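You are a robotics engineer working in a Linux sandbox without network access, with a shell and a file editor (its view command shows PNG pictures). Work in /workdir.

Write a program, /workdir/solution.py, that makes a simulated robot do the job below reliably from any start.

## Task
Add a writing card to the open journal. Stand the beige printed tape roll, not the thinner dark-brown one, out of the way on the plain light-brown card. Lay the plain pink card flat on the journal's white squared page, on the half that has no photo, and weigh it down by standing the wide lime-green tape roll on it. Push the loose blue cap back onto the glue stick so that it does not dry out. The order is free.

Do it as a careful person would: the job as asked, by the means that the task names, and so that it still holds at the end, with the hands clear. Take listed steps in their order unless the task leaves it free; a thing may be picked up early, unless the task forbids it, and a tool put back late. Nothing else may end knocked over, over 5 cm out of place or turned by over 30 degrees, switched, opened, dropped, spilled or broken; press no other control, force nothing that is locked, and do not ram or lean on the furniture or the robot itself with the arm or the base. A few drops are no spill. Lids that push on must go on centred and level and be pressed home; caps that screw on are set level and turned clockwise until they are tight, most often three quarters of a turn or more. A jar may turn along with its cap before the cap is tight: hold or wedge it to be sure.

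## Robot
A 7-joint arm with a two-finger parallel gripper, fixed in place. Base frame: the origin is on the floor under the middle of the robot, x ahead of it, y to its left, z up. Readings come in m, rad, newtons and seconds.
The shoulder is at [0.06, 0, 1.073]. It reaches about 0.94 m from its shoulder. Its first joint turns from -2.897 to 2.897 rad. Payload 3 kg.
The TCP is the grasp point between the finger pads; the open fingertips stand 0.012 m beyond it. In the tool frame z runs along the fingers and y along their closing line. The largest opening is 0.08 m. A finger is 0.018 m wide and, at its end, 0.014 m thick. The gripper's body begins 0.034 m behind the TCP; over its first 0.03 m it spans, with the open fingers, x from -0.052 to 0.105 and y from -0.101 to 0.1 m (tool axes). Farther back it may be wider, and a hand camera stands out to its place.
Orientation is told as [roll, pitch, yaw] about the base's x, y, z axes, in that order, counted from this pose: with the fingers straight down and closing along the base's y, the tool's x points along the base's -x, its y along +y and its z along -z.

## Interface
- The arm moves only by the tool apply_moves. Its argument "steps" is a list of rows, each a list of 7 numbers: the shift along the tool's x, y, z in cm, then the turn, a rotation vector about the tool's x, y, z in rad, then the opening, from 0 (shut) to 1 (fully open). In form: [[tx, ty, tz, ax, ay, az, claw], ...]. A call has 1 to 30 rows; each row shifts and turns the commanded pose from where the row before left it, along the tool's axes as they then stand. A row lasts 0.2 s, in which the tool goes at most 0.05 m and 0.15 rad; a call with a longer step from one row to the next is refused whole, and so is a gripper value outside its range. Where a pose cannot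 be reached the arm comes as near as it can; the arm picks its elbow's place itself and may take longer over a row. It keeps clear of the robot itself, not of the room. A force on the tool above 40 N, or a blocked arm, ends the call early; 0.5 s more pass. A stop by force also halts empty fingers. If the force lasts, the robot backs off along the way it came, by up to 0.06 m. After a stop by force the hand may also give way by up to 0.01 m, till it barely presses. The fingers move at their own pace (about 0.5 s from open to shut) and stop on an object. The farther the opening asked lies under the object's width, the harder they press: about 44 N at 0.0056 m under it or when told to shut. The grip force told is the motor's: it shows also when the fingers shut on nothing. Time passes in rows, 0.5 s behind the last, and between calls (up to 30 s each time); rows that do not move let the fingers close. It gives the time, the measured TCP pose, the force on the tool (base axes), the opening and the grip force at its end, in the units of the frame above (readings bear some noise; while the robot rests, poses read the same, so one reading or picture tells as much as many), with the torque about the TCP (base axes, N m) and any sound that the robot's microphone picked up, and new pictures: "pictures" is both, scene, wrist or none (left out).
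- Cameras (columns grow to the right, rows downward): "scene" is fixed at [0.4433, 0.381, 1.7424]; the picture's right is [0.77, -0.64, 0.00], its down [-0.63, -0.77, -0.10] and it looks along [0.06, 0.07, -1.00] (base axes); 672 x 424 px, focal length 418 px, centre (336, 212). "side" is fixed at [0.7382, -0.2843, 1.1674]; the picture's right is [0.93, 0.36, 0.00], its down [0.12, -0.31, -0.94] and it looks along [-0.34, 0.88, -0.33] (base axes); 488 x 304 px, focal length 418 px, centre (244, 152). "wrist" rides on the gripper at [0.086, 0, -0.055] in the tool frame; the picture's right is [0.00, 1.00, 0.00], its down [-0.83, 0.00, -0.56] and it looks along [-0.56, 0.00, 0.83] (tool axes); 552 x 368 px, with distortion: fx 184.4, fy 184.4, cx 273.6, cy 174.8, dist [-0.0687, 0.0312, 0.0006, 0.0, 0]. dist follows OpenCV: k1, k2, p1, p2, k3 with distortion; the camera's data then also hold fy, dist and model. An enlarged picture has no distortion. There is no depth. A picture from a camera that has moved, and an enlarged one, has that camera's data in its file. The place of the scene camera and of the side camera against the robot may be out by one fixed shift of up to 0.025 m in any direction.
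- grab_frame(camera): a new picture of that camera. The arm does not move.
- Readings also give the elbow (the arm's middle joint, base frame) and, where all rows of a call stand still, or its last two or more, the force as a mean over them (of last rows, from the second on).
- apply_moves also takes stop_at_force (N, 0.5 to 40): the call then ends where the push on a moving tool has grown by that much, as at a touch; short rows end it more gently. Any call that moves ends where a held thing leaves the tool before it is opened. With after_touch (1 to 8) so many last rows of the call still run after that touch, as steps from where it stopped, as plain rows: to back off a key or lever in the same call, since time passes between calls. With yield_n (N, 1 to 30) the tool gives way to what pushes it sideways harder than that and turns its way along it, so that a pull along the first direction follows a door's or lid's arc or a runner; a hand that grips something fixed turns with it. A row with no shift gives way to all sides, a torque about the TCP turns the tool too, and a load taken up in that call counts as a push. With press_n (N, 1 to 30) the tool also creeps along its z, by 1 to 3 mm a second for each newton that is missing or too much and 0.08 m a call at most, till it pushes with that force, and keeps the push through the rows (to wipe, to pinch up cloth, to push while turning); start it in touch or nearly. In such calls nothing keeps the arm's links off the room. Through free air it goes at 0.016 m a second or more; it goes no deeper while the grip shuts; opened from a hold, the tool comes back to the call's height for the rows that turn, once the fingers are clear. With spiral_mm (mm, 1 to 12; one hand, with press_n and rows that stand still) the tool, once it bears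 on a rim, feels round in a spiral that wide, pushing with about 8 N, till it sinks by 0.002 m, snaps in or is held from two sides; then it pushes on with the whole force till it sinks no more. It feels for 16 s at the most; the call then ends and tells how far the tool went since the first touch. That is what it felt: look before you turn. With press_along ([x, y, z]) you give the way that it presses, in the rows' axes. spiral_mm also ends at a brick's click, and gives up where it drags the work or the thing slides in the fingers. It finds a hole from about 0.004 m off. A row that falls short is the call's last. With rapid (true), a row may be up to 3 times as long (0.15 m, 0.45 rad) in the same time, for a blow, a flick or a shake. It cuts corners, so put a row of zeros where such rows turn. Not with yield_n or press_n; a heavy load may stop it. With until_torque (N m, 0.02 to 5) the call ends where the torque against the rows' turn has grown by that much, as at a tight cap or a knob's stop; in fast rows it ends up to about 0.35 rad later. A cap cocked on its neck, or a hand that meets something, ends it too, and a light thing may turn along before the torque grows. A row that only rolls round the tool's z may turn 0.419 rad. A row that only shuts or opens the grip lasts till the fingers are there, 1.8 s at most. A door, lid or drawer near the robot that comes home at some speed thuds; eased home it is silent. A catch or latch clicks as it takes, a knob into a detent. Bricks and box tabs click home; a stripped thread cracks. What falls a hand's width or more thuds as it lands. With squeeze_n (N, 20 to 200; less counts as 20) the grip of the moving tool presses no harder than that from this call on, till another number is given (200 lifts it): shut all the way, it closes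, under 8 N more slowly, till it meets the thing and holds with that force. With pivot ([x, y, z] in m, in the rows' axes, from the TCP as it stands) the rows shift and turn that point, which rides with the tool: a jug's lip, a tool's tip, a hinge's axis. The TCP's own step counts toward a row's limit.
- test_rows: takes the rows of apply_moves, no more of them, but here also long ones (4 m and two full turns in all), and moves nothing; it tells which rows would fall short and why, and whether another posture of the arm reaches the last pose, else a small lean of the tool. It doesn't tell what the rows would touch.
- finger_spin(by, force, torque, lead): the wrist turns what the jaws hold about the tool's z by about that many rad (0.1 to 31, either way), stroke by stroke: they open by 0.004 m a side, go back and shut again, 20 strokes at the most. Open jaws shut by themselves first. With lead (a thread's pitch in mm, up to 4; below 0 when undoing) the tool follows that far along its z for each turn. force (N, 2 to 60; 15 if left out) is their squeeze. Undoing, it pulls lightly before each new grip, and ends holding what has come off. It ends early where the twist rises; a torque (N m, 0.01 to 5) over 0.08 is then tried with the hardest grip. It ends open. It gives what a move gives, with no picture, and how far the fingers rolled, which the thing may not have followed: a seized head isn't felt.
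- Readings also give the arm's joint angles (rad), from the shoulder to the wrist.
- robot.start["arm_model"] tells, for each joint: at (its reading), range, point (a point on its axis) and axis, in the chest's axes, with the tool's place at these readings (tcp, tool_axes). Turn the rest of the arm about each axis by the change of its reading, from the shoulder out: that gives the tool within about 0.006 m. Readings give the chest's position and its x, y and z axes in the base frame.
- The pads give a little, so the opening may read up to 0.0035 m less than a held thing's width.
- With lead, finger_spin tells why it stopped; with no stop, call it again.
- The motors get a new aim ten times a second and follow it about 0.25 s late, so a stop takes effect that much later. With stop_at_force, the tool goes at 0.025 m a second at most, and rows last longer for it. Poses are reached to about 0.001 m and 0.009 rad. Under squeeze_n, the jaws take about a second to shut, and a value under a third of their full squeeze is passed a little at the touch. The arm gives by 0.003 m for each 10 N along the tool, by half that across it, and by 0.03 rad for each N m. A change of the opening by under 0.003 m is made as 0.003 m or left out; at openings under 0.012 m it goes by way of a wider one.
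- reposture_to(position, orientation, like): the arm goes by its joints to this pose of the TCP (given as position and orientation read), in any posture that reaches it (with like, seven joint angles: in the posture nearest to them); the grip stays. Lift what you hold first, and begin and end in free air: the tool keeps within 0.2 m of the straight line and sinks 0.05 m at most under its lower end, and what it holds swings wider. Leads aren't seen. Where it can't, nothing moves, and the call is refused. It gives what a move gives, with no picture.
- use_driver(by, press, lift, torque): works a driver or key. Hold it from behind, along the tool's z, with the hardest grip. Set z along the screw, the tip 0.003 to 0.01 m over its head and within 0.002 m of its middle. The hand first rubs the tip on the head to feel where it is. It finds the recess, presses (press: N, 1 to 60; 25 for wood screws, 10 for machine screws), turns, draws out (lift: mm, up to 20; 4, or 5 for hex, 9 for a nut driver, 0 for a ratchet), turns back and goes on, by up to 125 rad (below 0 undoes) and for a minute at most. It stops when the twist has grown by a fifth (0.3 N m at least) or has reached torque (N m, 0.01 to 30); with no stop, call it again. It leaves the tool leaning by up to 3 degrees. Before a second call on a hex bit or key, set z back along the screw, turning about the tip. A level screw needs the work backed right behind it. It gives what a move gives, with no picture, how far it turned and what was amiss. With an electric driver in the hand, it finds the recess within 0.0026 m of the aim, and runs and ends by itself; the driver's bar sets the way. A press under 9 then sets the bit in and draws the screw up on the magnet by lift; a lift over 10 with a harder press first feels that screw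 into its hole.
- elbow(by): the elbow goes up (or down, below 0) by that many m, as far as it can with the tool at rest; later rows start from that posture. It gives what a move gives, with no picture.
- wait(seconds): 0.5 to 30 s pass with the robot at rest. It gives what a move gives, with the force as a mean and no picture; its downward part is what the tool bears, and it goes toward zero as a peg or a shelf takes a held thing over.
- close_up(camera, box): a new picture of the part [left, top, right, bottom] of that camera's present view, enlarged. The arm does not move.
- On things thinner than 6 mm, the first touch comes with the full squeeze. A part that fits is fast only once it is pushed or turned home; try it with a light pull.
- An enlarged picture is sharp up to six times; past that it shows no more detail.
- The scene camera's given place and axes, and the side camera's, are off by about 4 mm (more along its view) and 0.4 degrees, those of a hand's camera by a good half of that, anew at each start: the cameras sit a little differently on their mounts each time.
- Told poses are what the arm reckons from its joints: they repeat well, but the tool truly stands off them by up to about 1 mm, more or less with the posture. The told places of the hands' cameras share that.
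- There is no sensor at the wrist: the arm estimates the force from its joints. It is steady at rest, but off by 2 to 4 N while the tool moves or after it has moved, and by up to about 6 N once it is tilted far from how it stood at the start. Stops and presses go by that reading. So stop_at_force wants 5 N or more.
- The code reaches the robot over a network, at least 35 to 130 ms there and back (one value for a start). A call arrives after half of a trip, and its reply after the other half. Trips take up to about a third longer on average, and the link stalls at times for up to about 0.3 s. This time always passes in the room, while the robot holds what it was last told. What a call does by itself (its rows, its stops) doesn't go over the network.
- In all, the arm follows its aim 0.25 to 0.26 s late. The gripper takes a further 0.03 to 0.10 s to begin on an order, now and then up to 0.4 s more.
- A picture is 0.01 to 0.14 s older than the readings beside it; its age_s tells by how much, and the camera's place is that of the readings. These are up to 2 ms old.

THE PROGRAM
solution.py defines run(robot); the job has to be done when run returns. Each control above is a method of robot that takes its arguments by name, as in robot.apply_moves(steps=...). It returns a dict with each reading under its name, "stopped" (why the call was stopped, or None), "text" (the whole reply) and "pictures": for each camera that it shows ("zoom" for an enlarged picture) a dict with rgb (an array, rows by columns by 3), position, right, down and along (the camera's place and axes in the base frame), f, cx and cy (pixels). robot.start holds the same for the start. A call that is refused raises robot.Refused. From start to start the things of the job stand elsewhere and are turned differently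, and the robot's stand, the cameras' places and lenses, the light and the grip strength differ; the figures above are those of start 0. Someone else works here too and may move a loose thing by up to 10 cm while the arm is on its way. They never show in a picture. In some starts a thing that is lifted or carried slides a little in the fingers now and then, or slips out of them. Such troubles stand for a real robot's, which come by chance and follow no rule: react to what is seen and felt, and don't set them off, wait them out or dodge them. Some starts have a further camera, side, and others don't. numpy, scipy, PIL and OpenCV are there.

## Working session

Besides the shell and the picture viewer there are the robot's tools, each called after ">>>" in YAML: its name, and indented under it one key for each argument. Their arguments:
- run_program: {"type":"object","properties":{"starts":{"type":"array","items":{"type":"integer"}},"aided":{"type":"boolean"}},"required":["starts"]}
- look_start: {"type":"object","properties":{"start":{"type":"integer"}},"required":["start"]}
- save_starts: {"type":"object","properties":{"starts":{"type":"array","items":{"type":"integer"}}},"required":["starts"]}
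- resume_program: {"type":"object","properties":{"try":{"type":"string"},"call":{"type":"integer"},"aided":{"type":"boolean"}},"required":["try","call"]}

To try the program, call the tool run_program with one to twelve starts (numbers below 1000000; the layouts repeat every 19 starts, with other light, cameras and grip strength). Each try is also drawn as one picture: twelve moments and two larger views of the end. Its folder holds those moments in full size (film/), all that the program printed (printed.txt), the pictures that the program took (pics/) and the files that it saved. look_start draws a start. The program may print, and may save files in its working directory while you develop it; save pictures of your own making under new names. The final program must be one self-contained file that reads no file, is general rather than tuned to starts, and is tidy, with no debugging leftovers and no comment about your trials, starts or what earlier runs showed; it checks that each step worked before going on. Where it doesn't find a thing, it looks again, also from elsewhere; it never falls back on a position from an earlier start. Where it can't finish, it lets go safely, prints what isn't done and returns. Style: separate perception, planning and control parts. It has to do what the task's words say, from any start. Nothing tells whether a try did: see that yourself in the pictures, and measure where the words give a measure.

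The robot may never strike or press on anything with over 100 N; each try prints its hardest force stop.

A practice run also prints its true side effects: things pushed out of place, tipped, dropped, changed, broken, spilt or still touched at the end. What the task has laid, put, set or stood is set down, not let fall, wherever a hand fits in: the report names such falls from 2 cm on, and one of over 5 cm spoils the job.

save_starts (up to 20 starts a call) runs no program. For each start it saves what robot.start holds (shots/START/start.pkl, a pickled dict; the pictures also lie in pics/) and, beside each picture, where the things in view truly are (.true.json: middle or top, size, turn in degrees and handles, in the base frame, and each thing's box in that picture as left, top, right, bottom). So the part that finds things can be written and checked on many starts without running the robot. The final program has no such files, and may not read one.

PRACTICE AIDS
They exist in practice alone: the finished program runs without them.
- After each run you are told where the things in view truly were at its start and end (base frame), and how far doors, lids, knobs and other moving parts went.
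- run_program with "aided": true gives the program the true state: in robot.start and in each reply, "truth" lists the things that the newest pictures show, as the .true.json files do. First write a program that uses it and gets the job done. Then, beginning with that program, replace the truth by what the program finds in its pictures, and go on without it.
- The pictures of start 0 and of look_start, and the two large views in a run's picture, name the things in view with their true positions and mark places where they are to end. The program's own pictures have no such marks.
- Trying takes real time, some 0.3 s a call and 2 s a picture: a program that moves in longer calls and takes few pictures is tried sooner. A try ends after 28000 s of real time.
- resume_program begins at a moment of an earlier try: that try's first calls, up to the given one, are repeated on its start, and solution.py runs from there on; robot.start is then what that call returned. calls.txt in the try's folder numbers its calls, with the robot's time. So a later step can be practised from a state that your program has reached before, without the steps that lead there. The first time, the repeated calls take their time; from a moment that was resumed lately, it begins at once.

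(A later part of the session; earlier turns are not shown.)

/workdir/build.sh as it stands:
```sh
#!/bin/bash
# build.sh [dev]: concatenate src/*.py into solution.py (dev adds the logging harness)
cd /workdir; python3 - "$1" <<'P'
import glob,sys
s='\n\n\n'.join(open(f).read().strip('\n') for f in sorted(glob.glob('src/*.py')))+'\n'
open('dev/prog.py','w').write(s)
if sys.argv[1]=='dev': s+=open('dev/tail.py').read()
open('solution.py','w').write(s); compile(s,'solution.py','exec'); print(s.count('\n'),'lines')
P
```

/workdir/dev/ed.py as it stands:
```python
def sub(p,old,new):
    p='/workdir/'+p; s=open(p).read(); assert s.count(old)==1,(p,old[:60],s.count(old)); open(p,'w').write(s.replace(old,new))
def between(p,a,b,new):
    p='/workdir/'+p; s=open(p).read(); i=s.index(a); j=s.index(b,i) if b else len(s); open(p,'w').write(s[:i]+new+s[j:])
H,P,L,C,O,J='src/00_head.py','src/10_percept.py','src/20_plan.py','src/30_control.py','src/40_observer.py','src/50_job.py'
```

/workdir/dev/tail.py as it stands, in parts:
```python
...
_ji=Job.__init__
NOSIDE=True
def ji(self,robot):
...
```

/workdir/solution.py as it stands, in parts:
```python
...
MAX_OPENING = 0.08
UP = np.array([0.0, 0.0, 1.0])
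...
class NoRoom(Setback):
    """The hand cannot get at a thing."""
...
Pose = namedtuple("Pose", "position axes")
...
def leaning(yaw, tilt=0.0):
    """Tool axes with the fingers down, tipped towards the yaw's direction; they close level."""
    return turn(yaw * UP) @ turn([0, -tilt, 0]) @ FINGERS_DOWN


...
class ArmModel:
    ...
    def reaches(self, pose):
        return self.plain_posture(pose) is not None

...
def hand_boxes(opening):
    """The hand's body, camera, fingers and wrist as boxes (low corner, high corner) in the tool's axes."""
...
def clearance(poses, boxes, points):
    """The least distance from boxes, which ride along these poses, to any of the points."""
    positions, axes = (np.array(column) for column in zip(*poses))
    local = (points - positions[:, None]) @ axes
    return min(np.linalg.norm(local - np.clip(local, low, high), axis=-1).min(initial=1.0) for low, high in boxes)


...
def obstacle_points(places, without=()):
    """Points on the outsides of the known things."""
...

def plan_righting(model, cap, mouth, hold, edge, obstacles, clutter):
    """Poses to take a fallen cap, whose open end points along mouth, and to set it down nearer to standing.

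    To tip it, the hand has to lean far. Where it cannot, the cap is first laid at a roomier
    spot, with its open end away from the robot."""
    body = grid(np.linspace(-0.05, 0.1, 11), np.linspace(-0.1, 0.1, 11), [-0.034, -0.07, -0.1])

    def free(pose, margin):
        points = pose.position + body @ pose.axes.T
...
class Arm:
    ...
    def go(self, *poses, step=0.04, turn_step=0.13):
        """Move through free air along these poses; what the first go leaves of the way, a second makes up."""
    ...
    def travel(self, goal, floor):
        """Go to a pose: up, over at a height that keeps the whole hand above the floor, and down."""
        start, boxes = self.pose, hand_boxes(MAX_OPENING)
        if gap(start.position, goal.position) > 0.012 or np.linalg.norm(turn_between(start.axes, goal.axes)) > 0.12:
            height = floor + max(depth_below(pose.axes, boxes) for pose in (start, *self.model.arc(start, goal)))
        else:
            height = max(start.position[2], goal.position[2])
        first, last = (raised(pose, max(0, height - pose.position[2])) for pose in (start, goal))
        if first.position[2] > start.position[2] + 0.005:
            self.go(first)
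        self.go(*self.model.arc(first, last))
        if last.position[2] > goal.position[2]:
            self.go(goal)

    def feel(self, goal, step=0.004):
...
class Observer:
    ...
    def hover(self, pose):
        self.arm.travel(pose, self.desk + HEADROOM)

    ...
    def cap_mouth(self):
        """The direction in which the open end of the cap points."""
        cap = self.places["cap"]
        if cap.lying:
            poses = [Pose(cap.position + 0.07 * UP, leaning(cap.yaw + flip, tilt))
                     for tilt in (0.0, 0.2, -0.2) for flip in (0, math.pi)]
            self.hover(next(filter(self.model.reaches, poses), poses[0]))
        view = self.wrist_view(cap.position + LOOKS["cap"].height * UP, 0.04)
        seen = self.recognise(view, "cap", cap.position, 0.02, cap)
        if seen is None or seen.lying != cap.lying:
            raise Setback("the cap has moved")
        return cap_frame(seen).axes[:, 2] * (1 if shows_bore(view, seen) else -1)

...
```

```bash
cd /workdir; cat > /tmp/e1.py <<'EOF'
from ed import *
sub(O,'''            poses = [Pose(cap.position + 0.07 * UP, leaning(cap.yaw + flip, tilt))
                     for tilt in (0.0, 0.2, -0.2) for flip in (0, math.pi)]
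            self.hover(next(filter(self.model.reaches, poses), poses[0]))
''','''            self.hover(plan_peek(self.model, cap, obstacle_points(self.places, ("cap",))))
''')
sub(L,'''def plan_righting(model''','''def plan_peek(model, cap, obstacles):
    """A pose from which the hand's camera looks at one end of a lying cap."""
    for tilt in (0.0, 0.2, -0.2):
        for flip in (0, math.pi):
            pose = Pose(cap.position + 0.07 * UP, leaning(cap.yaw + flip, tilt))
            if clearance([pose], hand_boxes(MAX_OPENING), obstacles) > 0.01 and model.reaches(pose):
                return pose
    raise NoRoom("the hand has no room, or no reach, to look into the fallen cap")


def plan_righting(model''')
sub(C,'''        if last.position[2] > goal.position[2]:
            self.go(goal)
''','''        if last.position[2] > goal.position[2]:
            self.go(goal, step=0.02)
''')
EOF
PYTHONPATH=dev python3 /tmp/e1.py; ./build.sh dev; sed -i 's/^NOSIDE=True/NOSIDE=False/' solution.py; cat src/10_percept.py
```

```text
1823 lines
# ---------------------------------------------------------------- perception

Sighting = namedtuple("Sighting", "position yaw score lying", defaults=[False])     # position: the middle of the foot
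Shape = namedtuple("Shape", "parts seed symmetry")          # symmetry None: round, it faces the camera
Edge = namedtuple("Edge", "point inward")                   # the desk's near edge


class View:
    """A picture with its camera model, and its colours as they differ from the desk's."""

    def __init__(self, picture, shift=(0.0, 0.0, 0.0), blockers=()):
        self.rgb = np.asarray(picture["rgb"])
        self.height, self.width = self.rgb.shape[:2]
        self.origin = np.asarray(picture["position"], float) + shift
        self.axes = np.array([picture["right"], picture["down"], picture["along"]], float)
        self.focal = np.array([picture["f"], picture.get("fy", picture["f"])], float)
        self.centre = np.array([picture["cx"], picture["cy"]], float) - 0.5
        self.dist = np.zeros(5) if picture.get("dist") is None else np.asarray(picture["dist"], float)
        self.clear = np.ones((self.height, self.width), np.float32)
        for points in blockers:
            ahead = points[(points - self.origin) @ self.axes[2] > 0.01]
            if len(ahead) > 2:
                pixels = np.clip(self.project(ahead), -3000, 3000).astype(np.int32)
                cv2.fillConvexPoly(self.clear, cv2.convexHull(pixels), 0.0)
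        self.light, self.red, self.yellow = self._against_desk()
        self._colours = {}

    def _against_desk(self):
        """Log brightness, red-green and yellow-blue, each less the value of the bare desk nearby."""
        r, g, b = np.moveaxis(np.log(cv2.GaussianBlur(self.rgb.astype(np.float32), (0, 0), 0.6) + 6), -1, 0)
        tones = np.dstack([(r + g + b) / 3, r - g, (r + g) / 2 - b])
        small = cv2.resize(tones, None, fx=0.25, fy=0.25, interpolation=cv2.INTER_AREA)
        light, red, yellow = np.moveaxis(small, -1, 0)
        rough = cv2.morphologyEx(light, cv2.MORPH_GRADIENT, np.ones((3, 3), np.uint8))
        usable = (rough < 0.12) & (light < 5.5) & (cv2.resize(self.clear, light.shape[::-1]) > 0.99)
        greyness = np.exp(-((red - 0.05) / 0.2) ** 2 - ((yellow - 0.12) / 0.3) ** 2)
        votes, reds, yellows = np.histogram2d(red.ravel(), yellow.ravel(), 60, [(-0.5, 0.7)] * 2,
                                              weights=(usable * greyness * np.exp(light)).ravel())
        i, j = np.unravel_index(cv2.GaussianBlur(votes, (0, 0), 1.0).argmax(), votes.shape)
        desk = np.zeros_like(small) + np.float32([0, reds[i] + 0.01, yellows[j] + 0.01])
        for _ in range(3):
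            alike = usable & (np.abs(red - desk[..., 1]) < 0.05) & (np.abs(yellow - desk[..., 2]) < 0.08)
            weight = (alike & (light > desk[..., 0] - 0.25)).astype(np.float32)[..., None] + 1e-12
            sums = np.dstack([small * weight, weight])
            sums = cv2.GaussianBlur(sums, (0, 0), 5) + 0.02 * cv2.GaussianBlur(sums, (0, 0), 16) \
                + 1e-4 * sums.mean((0, 1))
            desk = sums[..., :3] / sums[..., 3:]
        return np.moveaxis(tones - cv2.resize(desk, (self.width, self.height)), -1, 0).copy()

    def colour(self, name):
        if name not in self._colours:
            if name.startswith("not "):
                self._colours[name] = 1 - self.colour(name[4:])
            else:
                self._colours[name] = COLOURS[name](self.light, self.red, self.yellow).astype(np.float32)
        return self._colours[name]

    def project(self, points):
        """Pixels of points in the base frame; those behind the lens land far outside the picture."""
        local = (np.asarray(points, float) - self.origin) @ self.axes.T
        x, y = np.moveaxis(np.clip(local[..., :2] / np.maximum(local[..., 2:], 1e-3), -9, 9), -1, 0)
        if self.dist.any():
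            k1, k2, p1, p2, k3 = self.dist
            r2 = x * x + y * y
            gain = 1 + r2 * (k1 + r2 * (k2 + r2 * k3))
            x, y = (x * gain + 2 * p1 * x * y + p2 * (r2 + 2 * x * x),
                    y * gain + p1 * (r2 + 2 * y * y) + 2 * p2 * x * y)
        return np.where(local[..., 2:] > 1e-3, np.stack([x, y], -1) * self.focal + self.centre, -1e4)

    @staticmethod
    def read(image, pixels):
        """The image's values at a 2-D array of pixels; 0 outside it."""
        pixels = pixels.astype(np.float32)
        return cv2.remap(image, pixels[..., 0], pixels[..., 1], cv2.INTER_LINEAR)

    def sees(self, points):
        """Whether each of these points is in the picture and not behind the robot."""
        return self.read(self.clear, self.project(np.atleast_2d(points))[None])[0] > 0.99


COLOURS = {
    "pink": lambda v, r, y: ramp(r, .06, .12) * ramp(r, .55, .4) * ramp(r - y, -.12, -.02) * ramp(v, -1.1, -.7),
    "tan": lambda v, r, y: ramp(y, .2, .34) * ramp(r, .07, .14) * ramp(y - r, .03, .12) * ramp(v, -1.5, -1.1),
    "beige": lambda v, r, y: ramp(y, .14, .28) * ramp(r, -.02, .04) * ramp(v, -1.8, -1.3),
    "lime": lambda v, r, y: ramp(y, .3, .55) * ramp(r, .08, 0),
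    "blue": lambda v, r, y: ramp(y, -.18, -.38) * ramp(r, -.1, -.3),
    "dark": lambda v, r, y: ramp(v, -.45, -.85),
    "hole": lambda v, r, y: np.maximum(ramp(v, -.35, -.75) * ramp(y, .42, .25), ramp(v, -1.2, -1.6) * ramp(y, .9, .6)),
    "bluish": lambda v, r, y: ramp(y + r, -.06, -.4) * ramp(v, -.15, -.4),
    "grey": lambda v, r, y: (.6 + .4 * ramp(v, -.1, -.5)) * ramp(np.hypot(r, y), .5, .25),
    "desk": lambda v, r, y: ramp(np.hypot(r, .7 * y), .17, .09) * ramp(v, -1.15, -.7),
    "paper": lambda v, r, y: ramp(np.hypot(r, .7 * (y + .08)), .17, .1) * ramp(v, -.6, -.3),
    "paper or pink": lambda v, r, y: np.maximum(COLOURS["paper"](v, r, y), COLOURS["pink"](v, r, y)),
    "bright": lambda v, r, y: ramp(np.hypot(r, y), .15, .3) * ramp(v, -1.2, -.8),
}


def around(colour, cylinder, power, margins=(0.003, 0.007)):
    """Parts just outside the outline of a standing cylinder seen from +x: before, behind, left and right."""
    radii, heights = cylinder.radius + np.array(margins), np.linspace(0, cylinder.height, 4)
    return [(colour, points, power) for points in (
        arcs(radii, [0], -60, 60, 5), arcs(radii, [cylinder.height], 120, 240, 5),
        arcs(radii, heights, 90, 90, 1), arcs(radii, heights, -90, -90, 1))]


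def flank(cylinder, heights):
    return arcs([cylinder.radius], heights, -55, 55, 5)


def card_shape(colour):
    points, normals = rim(CARD_LENGTH, CARD_WIDTH)
    inside = np.vstack([points - margin * normals for margin in (0.002, 0.006, 0.018)])
    outside = np.vstack([points + margin * normals for margin in (0.002, 0.007)])
    return Shape([(colour, inside, 1.5), ("not " + colour, outside, 1.5)], (colour, [0, 0.028, 0]), math.pi)


def roll_shape(roll, top_colour, flank_colour):
    top = arcs([BORE_RADIUS + 0.002, roll.radius - 0.002], [roll.height], count=11, last=147)
    bore = arcs([0.005, BORE_RADIUS - 0.004], [roll.height], count=8, last=135)
    return Shape([(top_colour, top, 2), ("hole", bore, 1.2),
                  (flank_colour, flank(roll, np.array([0.2, 0.5, 0.8]) * roll.height), 0.3),
                  *around("not " + top_colour, roll, 0.08, (0.002, 0.004))],
                 (top_colour, [0, roll.radius - 0.005, roll.height]), None)


def cap_shape(cap):
    top = arcs([0.005, cap.radius - 0.002], [cap.height], count=8, last=135)
    return Shape([("blue", np.vstack([top, flank(cap, [0.003, 0.01, 0.018, 0.025])]), 1.2),
                  *around("not blue", cap, 0.4, (0.002, 0.005)), *around("desk", cap, 0.25, (0.005, 0.012))],
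                 ("blue", [cap.radius - 0.003, 0, cap.height - 0.006]), None)


def stick_shape(stick):
    """Two blue bands with a grey or black label between them, under a pale tip."""
    foot, band = np.array([0.003, 0.009]), np.array([0.061, 0.063])
    beside = arcs([stick.radius + 0.004, stick.radius + 0.009], np.r_[foot, band], -90, 90, 2)
    tip = arcs([0.002, 0.006], [stick.height], count=4, last=90)
    return Shape([("bluish", flank(stick, foot), 0.8), ("bluish", flank(stick, band), 0.8),
                  ("grey", flank(stick, np.linspace(0.018, 0.053, 5)), 1), ("desk", tip, 0.7),
                  ("not blue", beside, 2), *around("desk", stick, 0.08, (0.004, 0.012))],
                 ("bluish", [stick.radius, 0, 0.006]), None)


def capped_shape(stick):
    """A blue foot and a blue head with the label between them."""
    foot, head = np.array([0.003, 0.009]), np.linspace(0.062, 0.09, 8)
    beside = arcs([stick.radius + 0.004, stick.radius + 0.009], np.r_[foot, head], -90, 90, 2)
    return Shape([("bluish", flank(stick, foot), 0.8), ("bluish", flank(stick, head), 2),
                  ("not blue", flank(stick, np.linspace(0.018, 0.053, 5)), 1), ("not blue", beside, 2),
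                  *around("not blue", stick, 0.3)], ("bluish", [stick.radius, 0, 0.006]), None)


def page_shape():
    """The journal about the middle of its free half page; x points to the photo, y away from the spine."""
    middle = np.array([PHOTO_OFFSET, 0, PAGE_HEIGHT])
    photo = middle + grid(np.linspace(-0.045, 0.045, 7), np.linspace(-0.032, 0.032, 5))
    margins = [middle + grid(np.linspace(-0.045, 0.045, 7), [side * (PHOTO_WIDTH / 2 + 0.004)]) for side in (-1, 1)]
    free = grid(np.linspace(-0.04, 0.046, 7), np.linspace(-0.042, 0.042, 5), [PAGE_HEIGHT])
    facing = grid(np.linspace(-0.038, 0.14, 7), [-0.06, -0.095, -0.13], [PAGE_HEIGHT])
    beyond = grid([-0.08], np.linspace(-0.13, 0.04, 7))
    return Shape([("dark", photo, 1), *[("paper", margin, 0.4) for margin in margins], ("paper or pink", free, 0.7),
                  ("bright", facing, 0.5), ("desk", beyond, 0.5)], ("dark", middle), 2 * math.pi)


SHAPES = {"pink card": card_shape("pink"), "brown card": card_shape("tan"), "page": page_shape(),
          "beige roll": roll_shape(CYLINDERS["beige roll"], "tan", "beige"),
          "lime roll": roll_shape(CYLINDERS["lime roll"], "lime", "lime"),
          "cap": cap_shape(CYLINDERS["cap"]), "glue stick": stick_shape(CYLINDERS["glue stick"]),
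          "capped stick": capped_shape(CYLINDERS["capped stick"])}


def shape_yaws(view, shape, positions, yaws):
    if shape.symmetry:
        return yaws
    return np.arctan2(view.origin[1] - positions[:, 1], view.origin[0] - positions[:, 0])


def shape_scores(view, shape, positions, yaws):
    """How well the shape fits at each of many places, from 0 to 1; hidden points count as doubtful."""
    yaws = shape_yaws(view, shape, positions, yaws)
    scores = np.ones(len(positions))
    for first in range(0, len(positions), 5000):
        batch = slice(first, first + 5000)
        for colour, points, power in shape.parts:
            pixels = view.project(placed(points, positions[batch], yaws[batch]))
            clear = view.read(view.clear, pixels)
            support = view.read(view.colour(colour), pixels) * clear + 0.3 * (1 - clear)
            scores[batch] *= (0.02 + 0.98 * support.mean(1)) ** power
    return scores


def find_shape(view, shape, centre, radius, allowed=None, count=1):
    """The best places for a shape within a radius of a centre and at its height, best first."""
    step = 0.008 if shape.symmetry else 0.004
    span = np.arange(-radius, radius + step / 2, step)
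    spots = grid(span, span)
    spots = spots[np.hypot(spots[:, 0], spots[:, 1]) <= radius] + centre
    if allowed is not None:
        spots = spots[allowed(spots)]
    seed_colour, seed_point = shape.seed
    seed_image = cv2.dilate(view.colour(seed_colour) * view.clear, np.ones((3, 3), np.uint8))
    trials = []
    for yaw in np.arange(0, shape.symmetry or 0.1, math.pi / 18):
        yaws = shape_yaws(view, shape, spots, np.full(len(spots), yaw))
        u, v = np.rint(view.project(placed(np.array([seed_point], float), spots, yaws)[:, 0])).astype(int).T
        hit = (u >= 0) & (v >= 0) & (u < view.width) & (v < view.height)
        hit[hit] = seed_image[v[hit], u[hit]] > 0.4
        trials.append(np.column_stack([spots[hit], yaws[hit]]))
    trials = np.vstack(trials)
    sketch = shape._replace(parts=[(colour, points[::3], power) for colour, points, power in shape.parts])
    scores = shape_scores(view, sketch, trials[:, :3], trials[:, 3])
    found = []
    while len(found) < count + 3 and len(scores) and scores.max() > 0:
        best = trials[scores.argmax()]
        scores[np.hypot(*(trials[:, :2] - best[:2]).T) < 0.025] = 0
        found.append(climb(view, shape, best, step))
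    found.sort(key=lambda sighting: -sighting.score)
    return [s for i, s in enumerate(found) if all(gap(s.position, t.position) > 0.02 for t in found[:i])][:count]


def climb(view, shape, place, step):
    """Improve a place (x, y, z, yaw) on ever finer grids."""
    offsets = np.linspace(-1, 1, 5)
    moves = grid(offsets, offsets, offsets * 20 if shape.symmetry else [0.0])
    moves = np.insert(moves, 2, 0.0, axis=1)
    for size in (step, step / 2, step / 4):
        trials = place + moves * size
        scores = shape_scores(view, shape, trials[:, :3], trials[:, 3])
        place = np.average(trials, 0, np.exp((scores / scores.max() - 1) / 0.01))
    return Sighting(place[:3], place[3], scores.max())


Piece = namedtuple("Piece", "image points normals tangents")    # of an outline; the image is brighter inside


def find_edges(view, piece, reach):
    """Near each point of a piece: the edge's pixel, its normal in the picture, its sureness; whether it is in view."""
    offsets = np.linspace(-1, 1, 41)
    normals = np.cross(piece.tangents, piece.points - view.origin)
    normals *= (np.sign((normals * piece.normals).sum(1)) / np.linalg.norm(normals, axis=1))[:, None]
    pixels = view.project(piece.points[:, None] + reach * offsets[:, None] * normals[:, None])
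    drops = -np.gradient(cv2.GaussianBlur(view.read(piece.image, pixels), (7, 1), 1.2), axis=1)
    peak = (drops * (1 - 0.5 * offsets ** 2)).argmax(1)
    strength = drops[np.arange(len(peak)), peak]
    crest = np.maximum(drops - 0.5 * strength[:, None], 0) * (np.abs(np.arange(41) - peak[:, None]) < 9)
    edge = piece.points + reach * ((crest @ offsets) / (crest.sum(1) + 1e-9))[:, None] * normals
    along = view.project(edge + 1e-3 * piece.tangents) - view.project(edge)
    across = along[:, ::-1] * [1, -1] / (np.linalg.norm(along, axis=1, keepdims=True) + 1e-9)
    seen = view.read(view.clear, pixels).min(1) > 0.99
    typical = max(np.percentile(strength[seen], 70), 0.005) if seen.any() else 1.0
    return view.project(edge), across, seen * ramp(strength / typical, 0.15, 0.6), seen


def fit_outline(view, outline, guess, reaches, pull=1.0):
    """Adjust a model's numbers till its outline(numbers), a list of pieces, lies on the picture's edges.

    pull holds each number to its guess (pixels per unit). Returns the numbers and the
    share of the visible outline that lies on an edge."""
    numbers = guess = np.array(guess, float)
    distance = np.linalg.norm(outline(guess)[0].points.mean(0) - view.origin)
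    slack = 1 + 0.0003 * view.focal[0] / distance       # pixels by which a true edge may miss the model
    for reach in reaches:
        found = [find_edges(view, piece, reach) for piece in outline(numbers)]
        targets, across, weights, seen = (np.concatenate(column) for column in zip(*found))

        def misses(trial):
            pixels = view.project(np.vstack([piece.points for piece in outline(trial)]))
            return ((pixels - targets) * across).sum(1)

        numbers = least_squares(lambda trial: np.r_[misses(trial) * weights, (trial - guess) * pull], numbers,
                                loss="soft_l1", f_scale=slack / 4, x_scale=1e-3).x
    return numbers, float(weights @ (np.abs(misses(numbers)) < slack) / max(seen.sum(), 0.5 * len(seen)))


def level_piece(image, points, normals, position, yaw):
    normals = placed(normals, np.zeros(3), yaw)
    return Piece(image, placed(points, position, yaw), normals, np.cross(UP, normals))


def fit_card(view, sighting, image, free_height=False):
    """A card's place from its edges; with free_height its distance follows from its size."""
    points, normals = rim(CARD_LENGTH, CARD_WIDTH, 12)
    numbers, share = fit_outline(view, lambda n: [level_piece(image, points, normals, n[:3], n[3])],
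                                 [*sighting.position, sighting.yaw], (0.007, 0.004, 0.003),
                                 np.array([1, 1, 1 if free_height else 1e5, 1]))
    return Sighting(numbers[:3], numbers[3], sighting.score), share


def fit_page(view, sighting):
    """The free half page's place from the rim of the photo on the other half."""
    points, normals = rim(PHOTO_LENGTH, PHOTO_WIDTH, 10)
    dark, z = -view.light, sighting.position[2]

    def outline(n):
        middle = at_height(n, z + PAGE_HEIGHT) + PHOTO_OFFSET * heading(n[2])
        return [level_piece(dark, points, normals, middle, n[2] + PHOTO_TURN)]

    numbers, share = fit_outline(view, outline, [*sighting.position[:2], sighting.yaw], (0.008, 0.005, 0.003))
    return Sighting(at_height(numbers, z), numbers[2], sighting.score), share


def fit_roll(view, sighting, roll):
    """A tape roll's place from the rim of its bore, the far rim of its top and the near rim of its foot."""
    bore, dull = arcs([1.0], [0]), -(view.light + view.yellow)

    def outline(n):
        front = facing(view, Pose(at_height(n, sighting.position[2]), np.eye(3)))
        return [level_piece(dull, (BORE_RADIUS + n[2]) * bore, bore, front.position + roll.height * UP, 0.0),
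                rim_piece(view.yellow, front, roll.radius, roll.height, 1, 180),
                rim_piece(view.yellow, front, roll.radius, 0, -1)]

    numbers, share = fit_outline(view, outline, [*sighting.position[:2], 0], (0.005, 0.003, 0.002),
                                 np.array([300, 300, 2000]))
    return sighting._replace(position=at_height(numbers, sighting.position[2])), share


def fit_stick(view, sighting):
    """A standing glue stick's place from the rims of its two blue bands."""
    blue, radius = -(view.red + view.yellow), CYLINDERS["glue stick"].radius

    def outline(n):
        frame = facing(view, Pose(at_height(n, sighting.position[2]), np.eye(3)))
        return [rim_piece(blue, frame, radius, height, way)
                for height, way in ((0, -1), (STICK_BANDS[0], 1), (STICK_BANDS[1], -1))]

    numbers, share = fit_outline(view, outline, sighting.position[:2], (0.004, 0.002, 0.0015))
    return sighting._replace(position=at_height(numbers, sighting.position[2])), share


def cap_frame(cap):
    """The frame of one end of the cap; z runs along the cap: upwards, or along the yaw if it lies."""
    if not cap.lying:
        return Pose(cap.position, np.eye(3))
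    radius, height = CYLINDERS["cap"]
    axes = turn(cap.yaw * UP) @ turn([0, math.pi / 2, 0])
    return Pose(cap.position + radius * UP - height / 2 * axes[:, 2], axes)


def fit_cap(view, cap):
    """The place of a standing or a lying cap from its outline; its yaw is told towards the camera."""
    blue, (radius, height) = np.tanh(-1.5 * (view.red + view.yellow)), CYLINDERS["cap"]
    deep, front = blue - 0.4 * view.light, bearing(view.origin - cap.position)
    cap = cap._replace(yaw=front + wrap(cap.yaw - front, math.pi))
    shows_end = (view.origin - cap_frame(cap).position) @ cap_frame(cap).axes[:, 2] > height

    def moved(n):
        return cap._replace(position=at_height(n, cap.position[2]), yaw=n[2])

    def outline(n):
        frame = facing(view, cap_frame(moved(n)))
        return [rim_piece(blue, frame, CAP_RIMS[0], 0, -1),
                rim_piece(blue, frame, CAP_RIMS[1], height, 1, 180 if shows_end else 0),
                side_piece(view, deep, frame, radius + n[3], 0.001, height - 0.003)]

    numbers, share = fit_outline(view, outline, [*cap.position[:2], cap.yaw, 0], (0.007, 0.004, 0.002, 0.0015),
                                 np.array([1, 1, 1, 500]))
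    return moved(numbers), share


def fit_loose_cap(view, cap):
    """The place of the cap, which is taken to stand unless a lying one fits clearly."""
    fits = [fit_cap(view, cap._replace(lying=False))]
    if fits[0][1] < 0.93:
        fits += [fit_cap(view, cap._replace(yaw=yaw, lying=True)) for yaw in np.arange(8) * math.pi / 8]
    return max((fit for fit in fits if fit[1] > 0.78 or not fit[0].lying), key=lambda fit: fit[1])


def shows_bore(view, cap):
    """Whether the end of the cap that faces the camera is its open one: a bright rim round a darker hollow."""
    frame = cap_frame(cap)
    rings = frame.position + arcs([0.009, 0.0116], [CYLINDERS["cap"].height]) @ frame.axes.T
    hollow, border = view.read(view.light, view.project(rings).reshape(2, -1, 2))
    return np.median(border - hollow) > 0.25


def fit_held_cap(view, frame):
    """Where the rim of the cap in the fingers is: it was gripped a little off the frame, or has slid along it."""
    blue, height = -(view.red + view.yellow), CYLINDERS["cap"].height

    def outline(n):
        front = facing(view, Pose(frame.position + frame.axes @ n, frame.axes))
        return [rim_piece(blue, front, CAP_RIMS[0], 0, -1), rim_piece(blue, front, CAP_RIMS[1], height, 1, 180),
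                rim_piece(view.light, front, CAP_RIMS[1], height, -1)]

    fits = []
    for pull, doubt in (([1, 1, 1e5], 0.0), ([1e5, 1, 1], 0.12)):
        numbers, _ = fit_outline(view, lambda n: outline(n)[:1], np.zeros(3), (0.007, 0.003, 0.0015), np.array(pull))
        numbers, share = fit_outline(view, outline, numbers, (0.0015, 0.001), np.array([1, 1, 2000]))
        fits.append((frame.position + frame.axes @ numbers, share - doubt))
    return max(fits, key=lambda fit: fit[1])


def facing(view, frame):
    """A cylinder's frame, turned about its axis till x points to the camera."""
    return Pose(frame.position, frame.axes @ turn(bearing((view.origin - frame.position) @ frame.axes) * UP))


def framed_piece(image, frame, points, normals, tangents):
    return Piece(image, frame.position + points @ frame.axes.T, normals @ frame.axes.T, tangents @ frame.axes.T)


def rim_piece(image, frame, radius, height, way, middle=0):
    """An arc of a cylinder's rim round an angle in degrees; way is 1 if the image is brighter below it, else -1."""
    points = arcs([radius], [height], middle - 65, middle + 65, 15)
    return framed_piece(image, frame, points, 0 * points + way * UP, np.cross(UP, points) / radius)


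def side_piece(view, image, frame, radius, low, high):
    """The two lines along which the camera's rays graze a cylinder."""
    distance = (view.origin - frame.position) @ frame.axes[:, 0]
    graze = math.degrees(math.acos(np.clip(radius / distance, 0, 0.99)))
    points = arcs([radius], np.linspace(low, high, 10), -graze, graze, 2)
    return framed_piece(image, frame, points, points * [1, 1, 0] / radius, 0 * points + UP)


def find_desk_edge(view, desk):
    """The straight border, facing the robot, between the desk's colour and the floor's."""
    angles, distances, _ = grid(np.radians(np.arange(-180, 180, 2)), np.arange(0.1, 0.6, 0.01)).T
    feet = np.stack([distances * np.cos(angles), distances * np.sin(angles), desk + 0 * angles], -1)
    sides = [view.project(placed(grid([offset], np.linspace(-0.8, 0.8, 33)), feet, angles))
             for offset in (-0.015, 0.015, 0.05)]
    outer, inner, farther = (view.read(view.colour("desk"), pixels) for pixels in sides)
    seen = view.read(view.clear, sides[0]) * view.read(view.clear, sides[1])
    best = (seen * (np.minimum(inner, farther) - outer)).sum(1).argmax()
    return Edge(feet[best], heading(angles[best]))


def fit_desk_edge(view, edge, near, span):
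    """The edge, refined within a span to both sides of a point; the camera must be over the desk."""
    foot = near - ((near - edge.point) @ edge.inward) * edge.inward
    foot[2] = edge.point[2]
    points = grid([0.0], np.linspace(-span, span, 40))
    image = view.colour("desk") + 0.5 * view.light
    numbers, share = fit_outline(
        view, lambda n: [level_piece(image, points, 0 * points + [-1, 0, 0], foot + n[0] * edge.inward, n[1])],
        [0.0, bearing(edge.inward)], (0.045, 0.02, 0.008, 0.004))
    return Edge(foot + numbers[0] * edge.inward, heading(numbers[1])), share


def refine(view, name, sighting):
    """A sighting made exact by the thing's edges, and the share of them that was found."""
    if name == "page":
        return fit_page(view, sighting)
    if name.endswith("card"):
        return fit_card(view, sighting, view.red if name == "pink card" else view.yellow)
    if name.endswith("roll"):
        return fit_roll(view, sighting, CYLINDERS[name])
    if name.endswith("stick"):
        return fit_stick(view, sighting)
    return fit_loose_cap(view, sighting)


def hand_blockers(pose, opening, held=None):
    """Convex parts of the hand, and of a held cylinder, that hide things from a camera."""
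    parts = [grid([-0.03, 0.022], np.linspace(-0.105, 0.105, 9), [-0.034, -0.04])]
    for side in (-1, 1):
        tip = grid([-0.011, 0.011], side * (opening / 2 + np.array([-0.001, 0.016])), [0.0145, -0.008])
        root = grid([-0.013, 0.013], side * (opening / 2 + np.array([0.004, 0.032])), [-0.034])
        parts.append(np.vstack([tip, root]))
    if held is not None:
        parts.append(arcs([held.radius + 0.006], [-0.02, held.height]))
    return [pose.position + part @ pose.axes.T for part in parts]
```

>>> run_program:
  starts: [318,234]
  aided: true

```text
start 318: the program ran to its end; ended at 338 s after 240 calls; force stops 0; side effects: none; picture: runs/040_start318/film.png
truly, at the start (base frame, m): vintage label tape roll middle [0.65, -0.347, 0.767], turned 35.0 degrees; kraft journalling card middle [0.45, -0.229, 0.75], turned -52.0 degrees; pink journalling card middle [0.307, -0.284, 0.75], turned 82.0 degrees; squared page lower half top [0.649, -0.371, 0.754], turned -88.0 degrees; wide lime tape roll middle [0.681, -0.109, 0.766], turned 67.0 degrees; glue stick middle [0.244, -0.561, 0.79], turned 52.0 degrees; glue cap middle [0.44, -0.56, 0.764], turned -90.0 degrees
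truly, at the end (base frame, m): vintage label tape roll middle [0.449, -0.23, 0.763], turned 35.0 degrees; kraft journalling card middle [0.45, -0.23, 0.75], turned -52.0 degrees; pink journalling card middle [0.65, -0.37, 0.755], turned 90.0 degrees; squared page lower half top [0.649, -0.371, 0.754], turned -88.0 degrees; wide lime tape roll middle [0.647, -0.369, 0.771], turned -41.0 degrees; glue stick middle [0.245, -0.561, 0.79], turned 50.0 degrees; glue cap middle [0.245, -0.561, 0.829], turned -76.0 degrees; bead page marker middle [0.593, -0.437, 0.755], turned to 0.4 degrees (shut -100.0, open 100.0); bead page marker middle [0.592, -0.421, 0.755], turned to 0.4 degrees (shut -100.0, open 100.0); double-sided tape roll middle [0.538, -0.738, 0.754], turned 177.0 degrees; small kraft tape roll middle [0.61, -0.623, 0.756], turned -168.0 degrees; playground photo middle [0.611, -0.708, 0.751], its own corners [[0.549, -0.68, 0.751], [0.563, -0.756, 0.751], [0.673, -0.735, 0.751], [0.659, -0.66, 0.751]], 100% lying open
truly, parts that move: bead page marker turns from -100 (shut) to 100 (open) degrees: 0.4 at the start, 0.4 to 0.4 on the way, 0.4 at the end; bead page marker turns from -100 (shut) to 100 (open) degrees: 0.4 at the start, 0.4 to 0.4 on the way, 0.4 at the end; squared page turns from 0 (shut) to 180 (open) degrees: 180 at the start, 180 to 180 on the way, 180 at the end; journal front cover turns from 0 (shut) to 180 (open) degrees: 180 at the start, 180 to 180 on the way, 180 at the end; checked page turns from 0 (shut) to 180 (open) degrees: -0 at the start, -0 to -0 on the way, -0 at the end; tea-stained page turns from 0 (shut) to 180 (open) degrees: -0 at the start, -0 to -0 on the way, -0 at the end; blue page turns from 0 (shut) to 180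 (open) degrees: -0 at the start, -0 to -0 on the way, -0 at the end; wallet flap turns from 179 (shut) to 0 (open) degrees: -0 at the start, -0 to -0 on the way, -0 at the end
All done.
card [0.1 1. ] -2 lime [-2.5  0.7] beige [-1.   0.2] | #127 it slipped out of the fingers; #143 the lime roll has moved; #155 the lime roll has moved; #195 it slipped out of the fingers;

start 234: the program ran to its end; ended at 280 s after 186 calls; force stops 0; side effects: none; picture: runs/040_start234/film.png
truly, at the start (base frame, m): vintage label tape roll middle [0.671, -0.399, 0.767], turned -7.0 degrees; kraft journalling card middle [0.431, -0.242, 0.75], turned 106.0 degrees; pink journalling card middle [0.32, -0.307, 0.75], turned 177.0 degrees; squared page lower half top [0.649, -0.421, 0.754], turned -88.0 degrees; wide lime tape roll middle [0.681, -0.159, 0.766], turned 67.0 degrees; glue stick middle [0.296, -0.636, 0.79], turned -10.0 degrees; pen cap middle [0.499, -0.11, 0.756], turned -88.0 degrees; black journal pen middle [0.497, -0.056, 0.755], turned -88.0 degrees; meadow sticker photo middle [0.566, -0.027, 0.751], turned -90.0 degrees; floral washi strip middle [0.642, -0.03, 0.751], turned -89.0 degrees; beach sticker photo middle [0.566, 0.057, 0.751], turned -90.0 degrees; sticker liner board middle [0.63, 0.015, 0.751], turned -90.0 degrees; star washi strip middle [0.678, -0.03, 0.751], turned -91.0 degrees; navy paper sleeve middle [0.753, -0.244, 0.752], turned -81.0 degrees; long ochre card middle [0.757, -0.205, 0.75], turned -72.0 degrees
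truly, at the end (base frame, m): vintage label tape roll middle [0.431, -0.243, 0.763], turned -6.0 degrees; kraft journalling card middle [0.431, -0.242, 0.75], turned 106.0 degrees; pink journalling card middle [0.65, -0.42, 0.755], turned 90.0 degrees; squared page lower half top [0.649, -0.421, 0.754], turned -88.0 degrees; wide lime tape roll middle [0.649, -0.421, 0.771], turned 46.0 degrees; glue stick middle [0.296, -0.637, 0.79], turned -11.0 degrees; glue cap middle [0.296, -0.637, 0.829], turned -87.0 degrees; double-sided tape roll middle [0.538, -0.788, 0.754], turned 177.0 degrees; bead page marker middle [0.593, -0.488, 0.755], turned to 0.4 degrees (shut -100.0, open 100.0); bead page marker middle [0.592, -0.471, 0.755], turned to 0.4 degrees (shut -100.0, open 100.0); small kraft tape roll middle [0.61, -0.673, 0.756], turned -168.0 degrees; playground photo middle [0.611, -0.758, 0.751], its own corners [[0.549, -0.731, 0.751], [0.563, -0.806, 0.751], [0.673, -0.785, 0.751], [0.659, -0.71, 0.751]], 100% lying open; botanical book page middle [0.608, -0.778, 0.75], its own corners [[0.52, -0.74, 0.75], [0.555, -0.858, 0.75], [0.697, -0.816, 0.75], [0.662, -0.698, 0.75]], 100% lying open; black tape roll middle [0.669, -0.667, 0.756], turned 145.0 degrees; navy tape roll middle [0.665, -0.744, 0.757], turned -74.0 degrees
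truly, parts that move: squared page turns from 0 (shut) to 180 (open) degrees: 180 at the start, 180 to 180 on the way, 180 at the end; journal front cover turns from 0 (shut) to 180 (open) degrees: 180 at the start, 180 to 180 on the way, 180 at the end; checked page turns from 0 (shut) to 180 (open) degrees: -0 at the start, -0 to -0 on the way, -0 at the end; tea-stained page turns from 0 (shut) to 180 (open) degrees: -0 at the start, -0 to -0 on the way, -0 at the end; blue page turns from 0 (shut) to 180 (open) degrees: -0 at the start, -0 to -0 on the way, -0 at the end; bead page marker turns from -100 (shut) to 100 (open) degrees: 0.4 at the start, 0.4 to 0.4 on the way, 0.4 at the end; bead page marker turns from -100 (shut) to 100 (open) degrees: 0.4 at the start, 0.4 to 0.4 on the way, 0.4 at the end; wallet flap turns from 179 (shut) to 0 (open) degrees: -0 at the start, -0 to -0 on the way, -0 at the end
All done.
card [0.5 1.3] -2 lime [-0.4 -1.5] beige [ 0.1 -0.7] |
```

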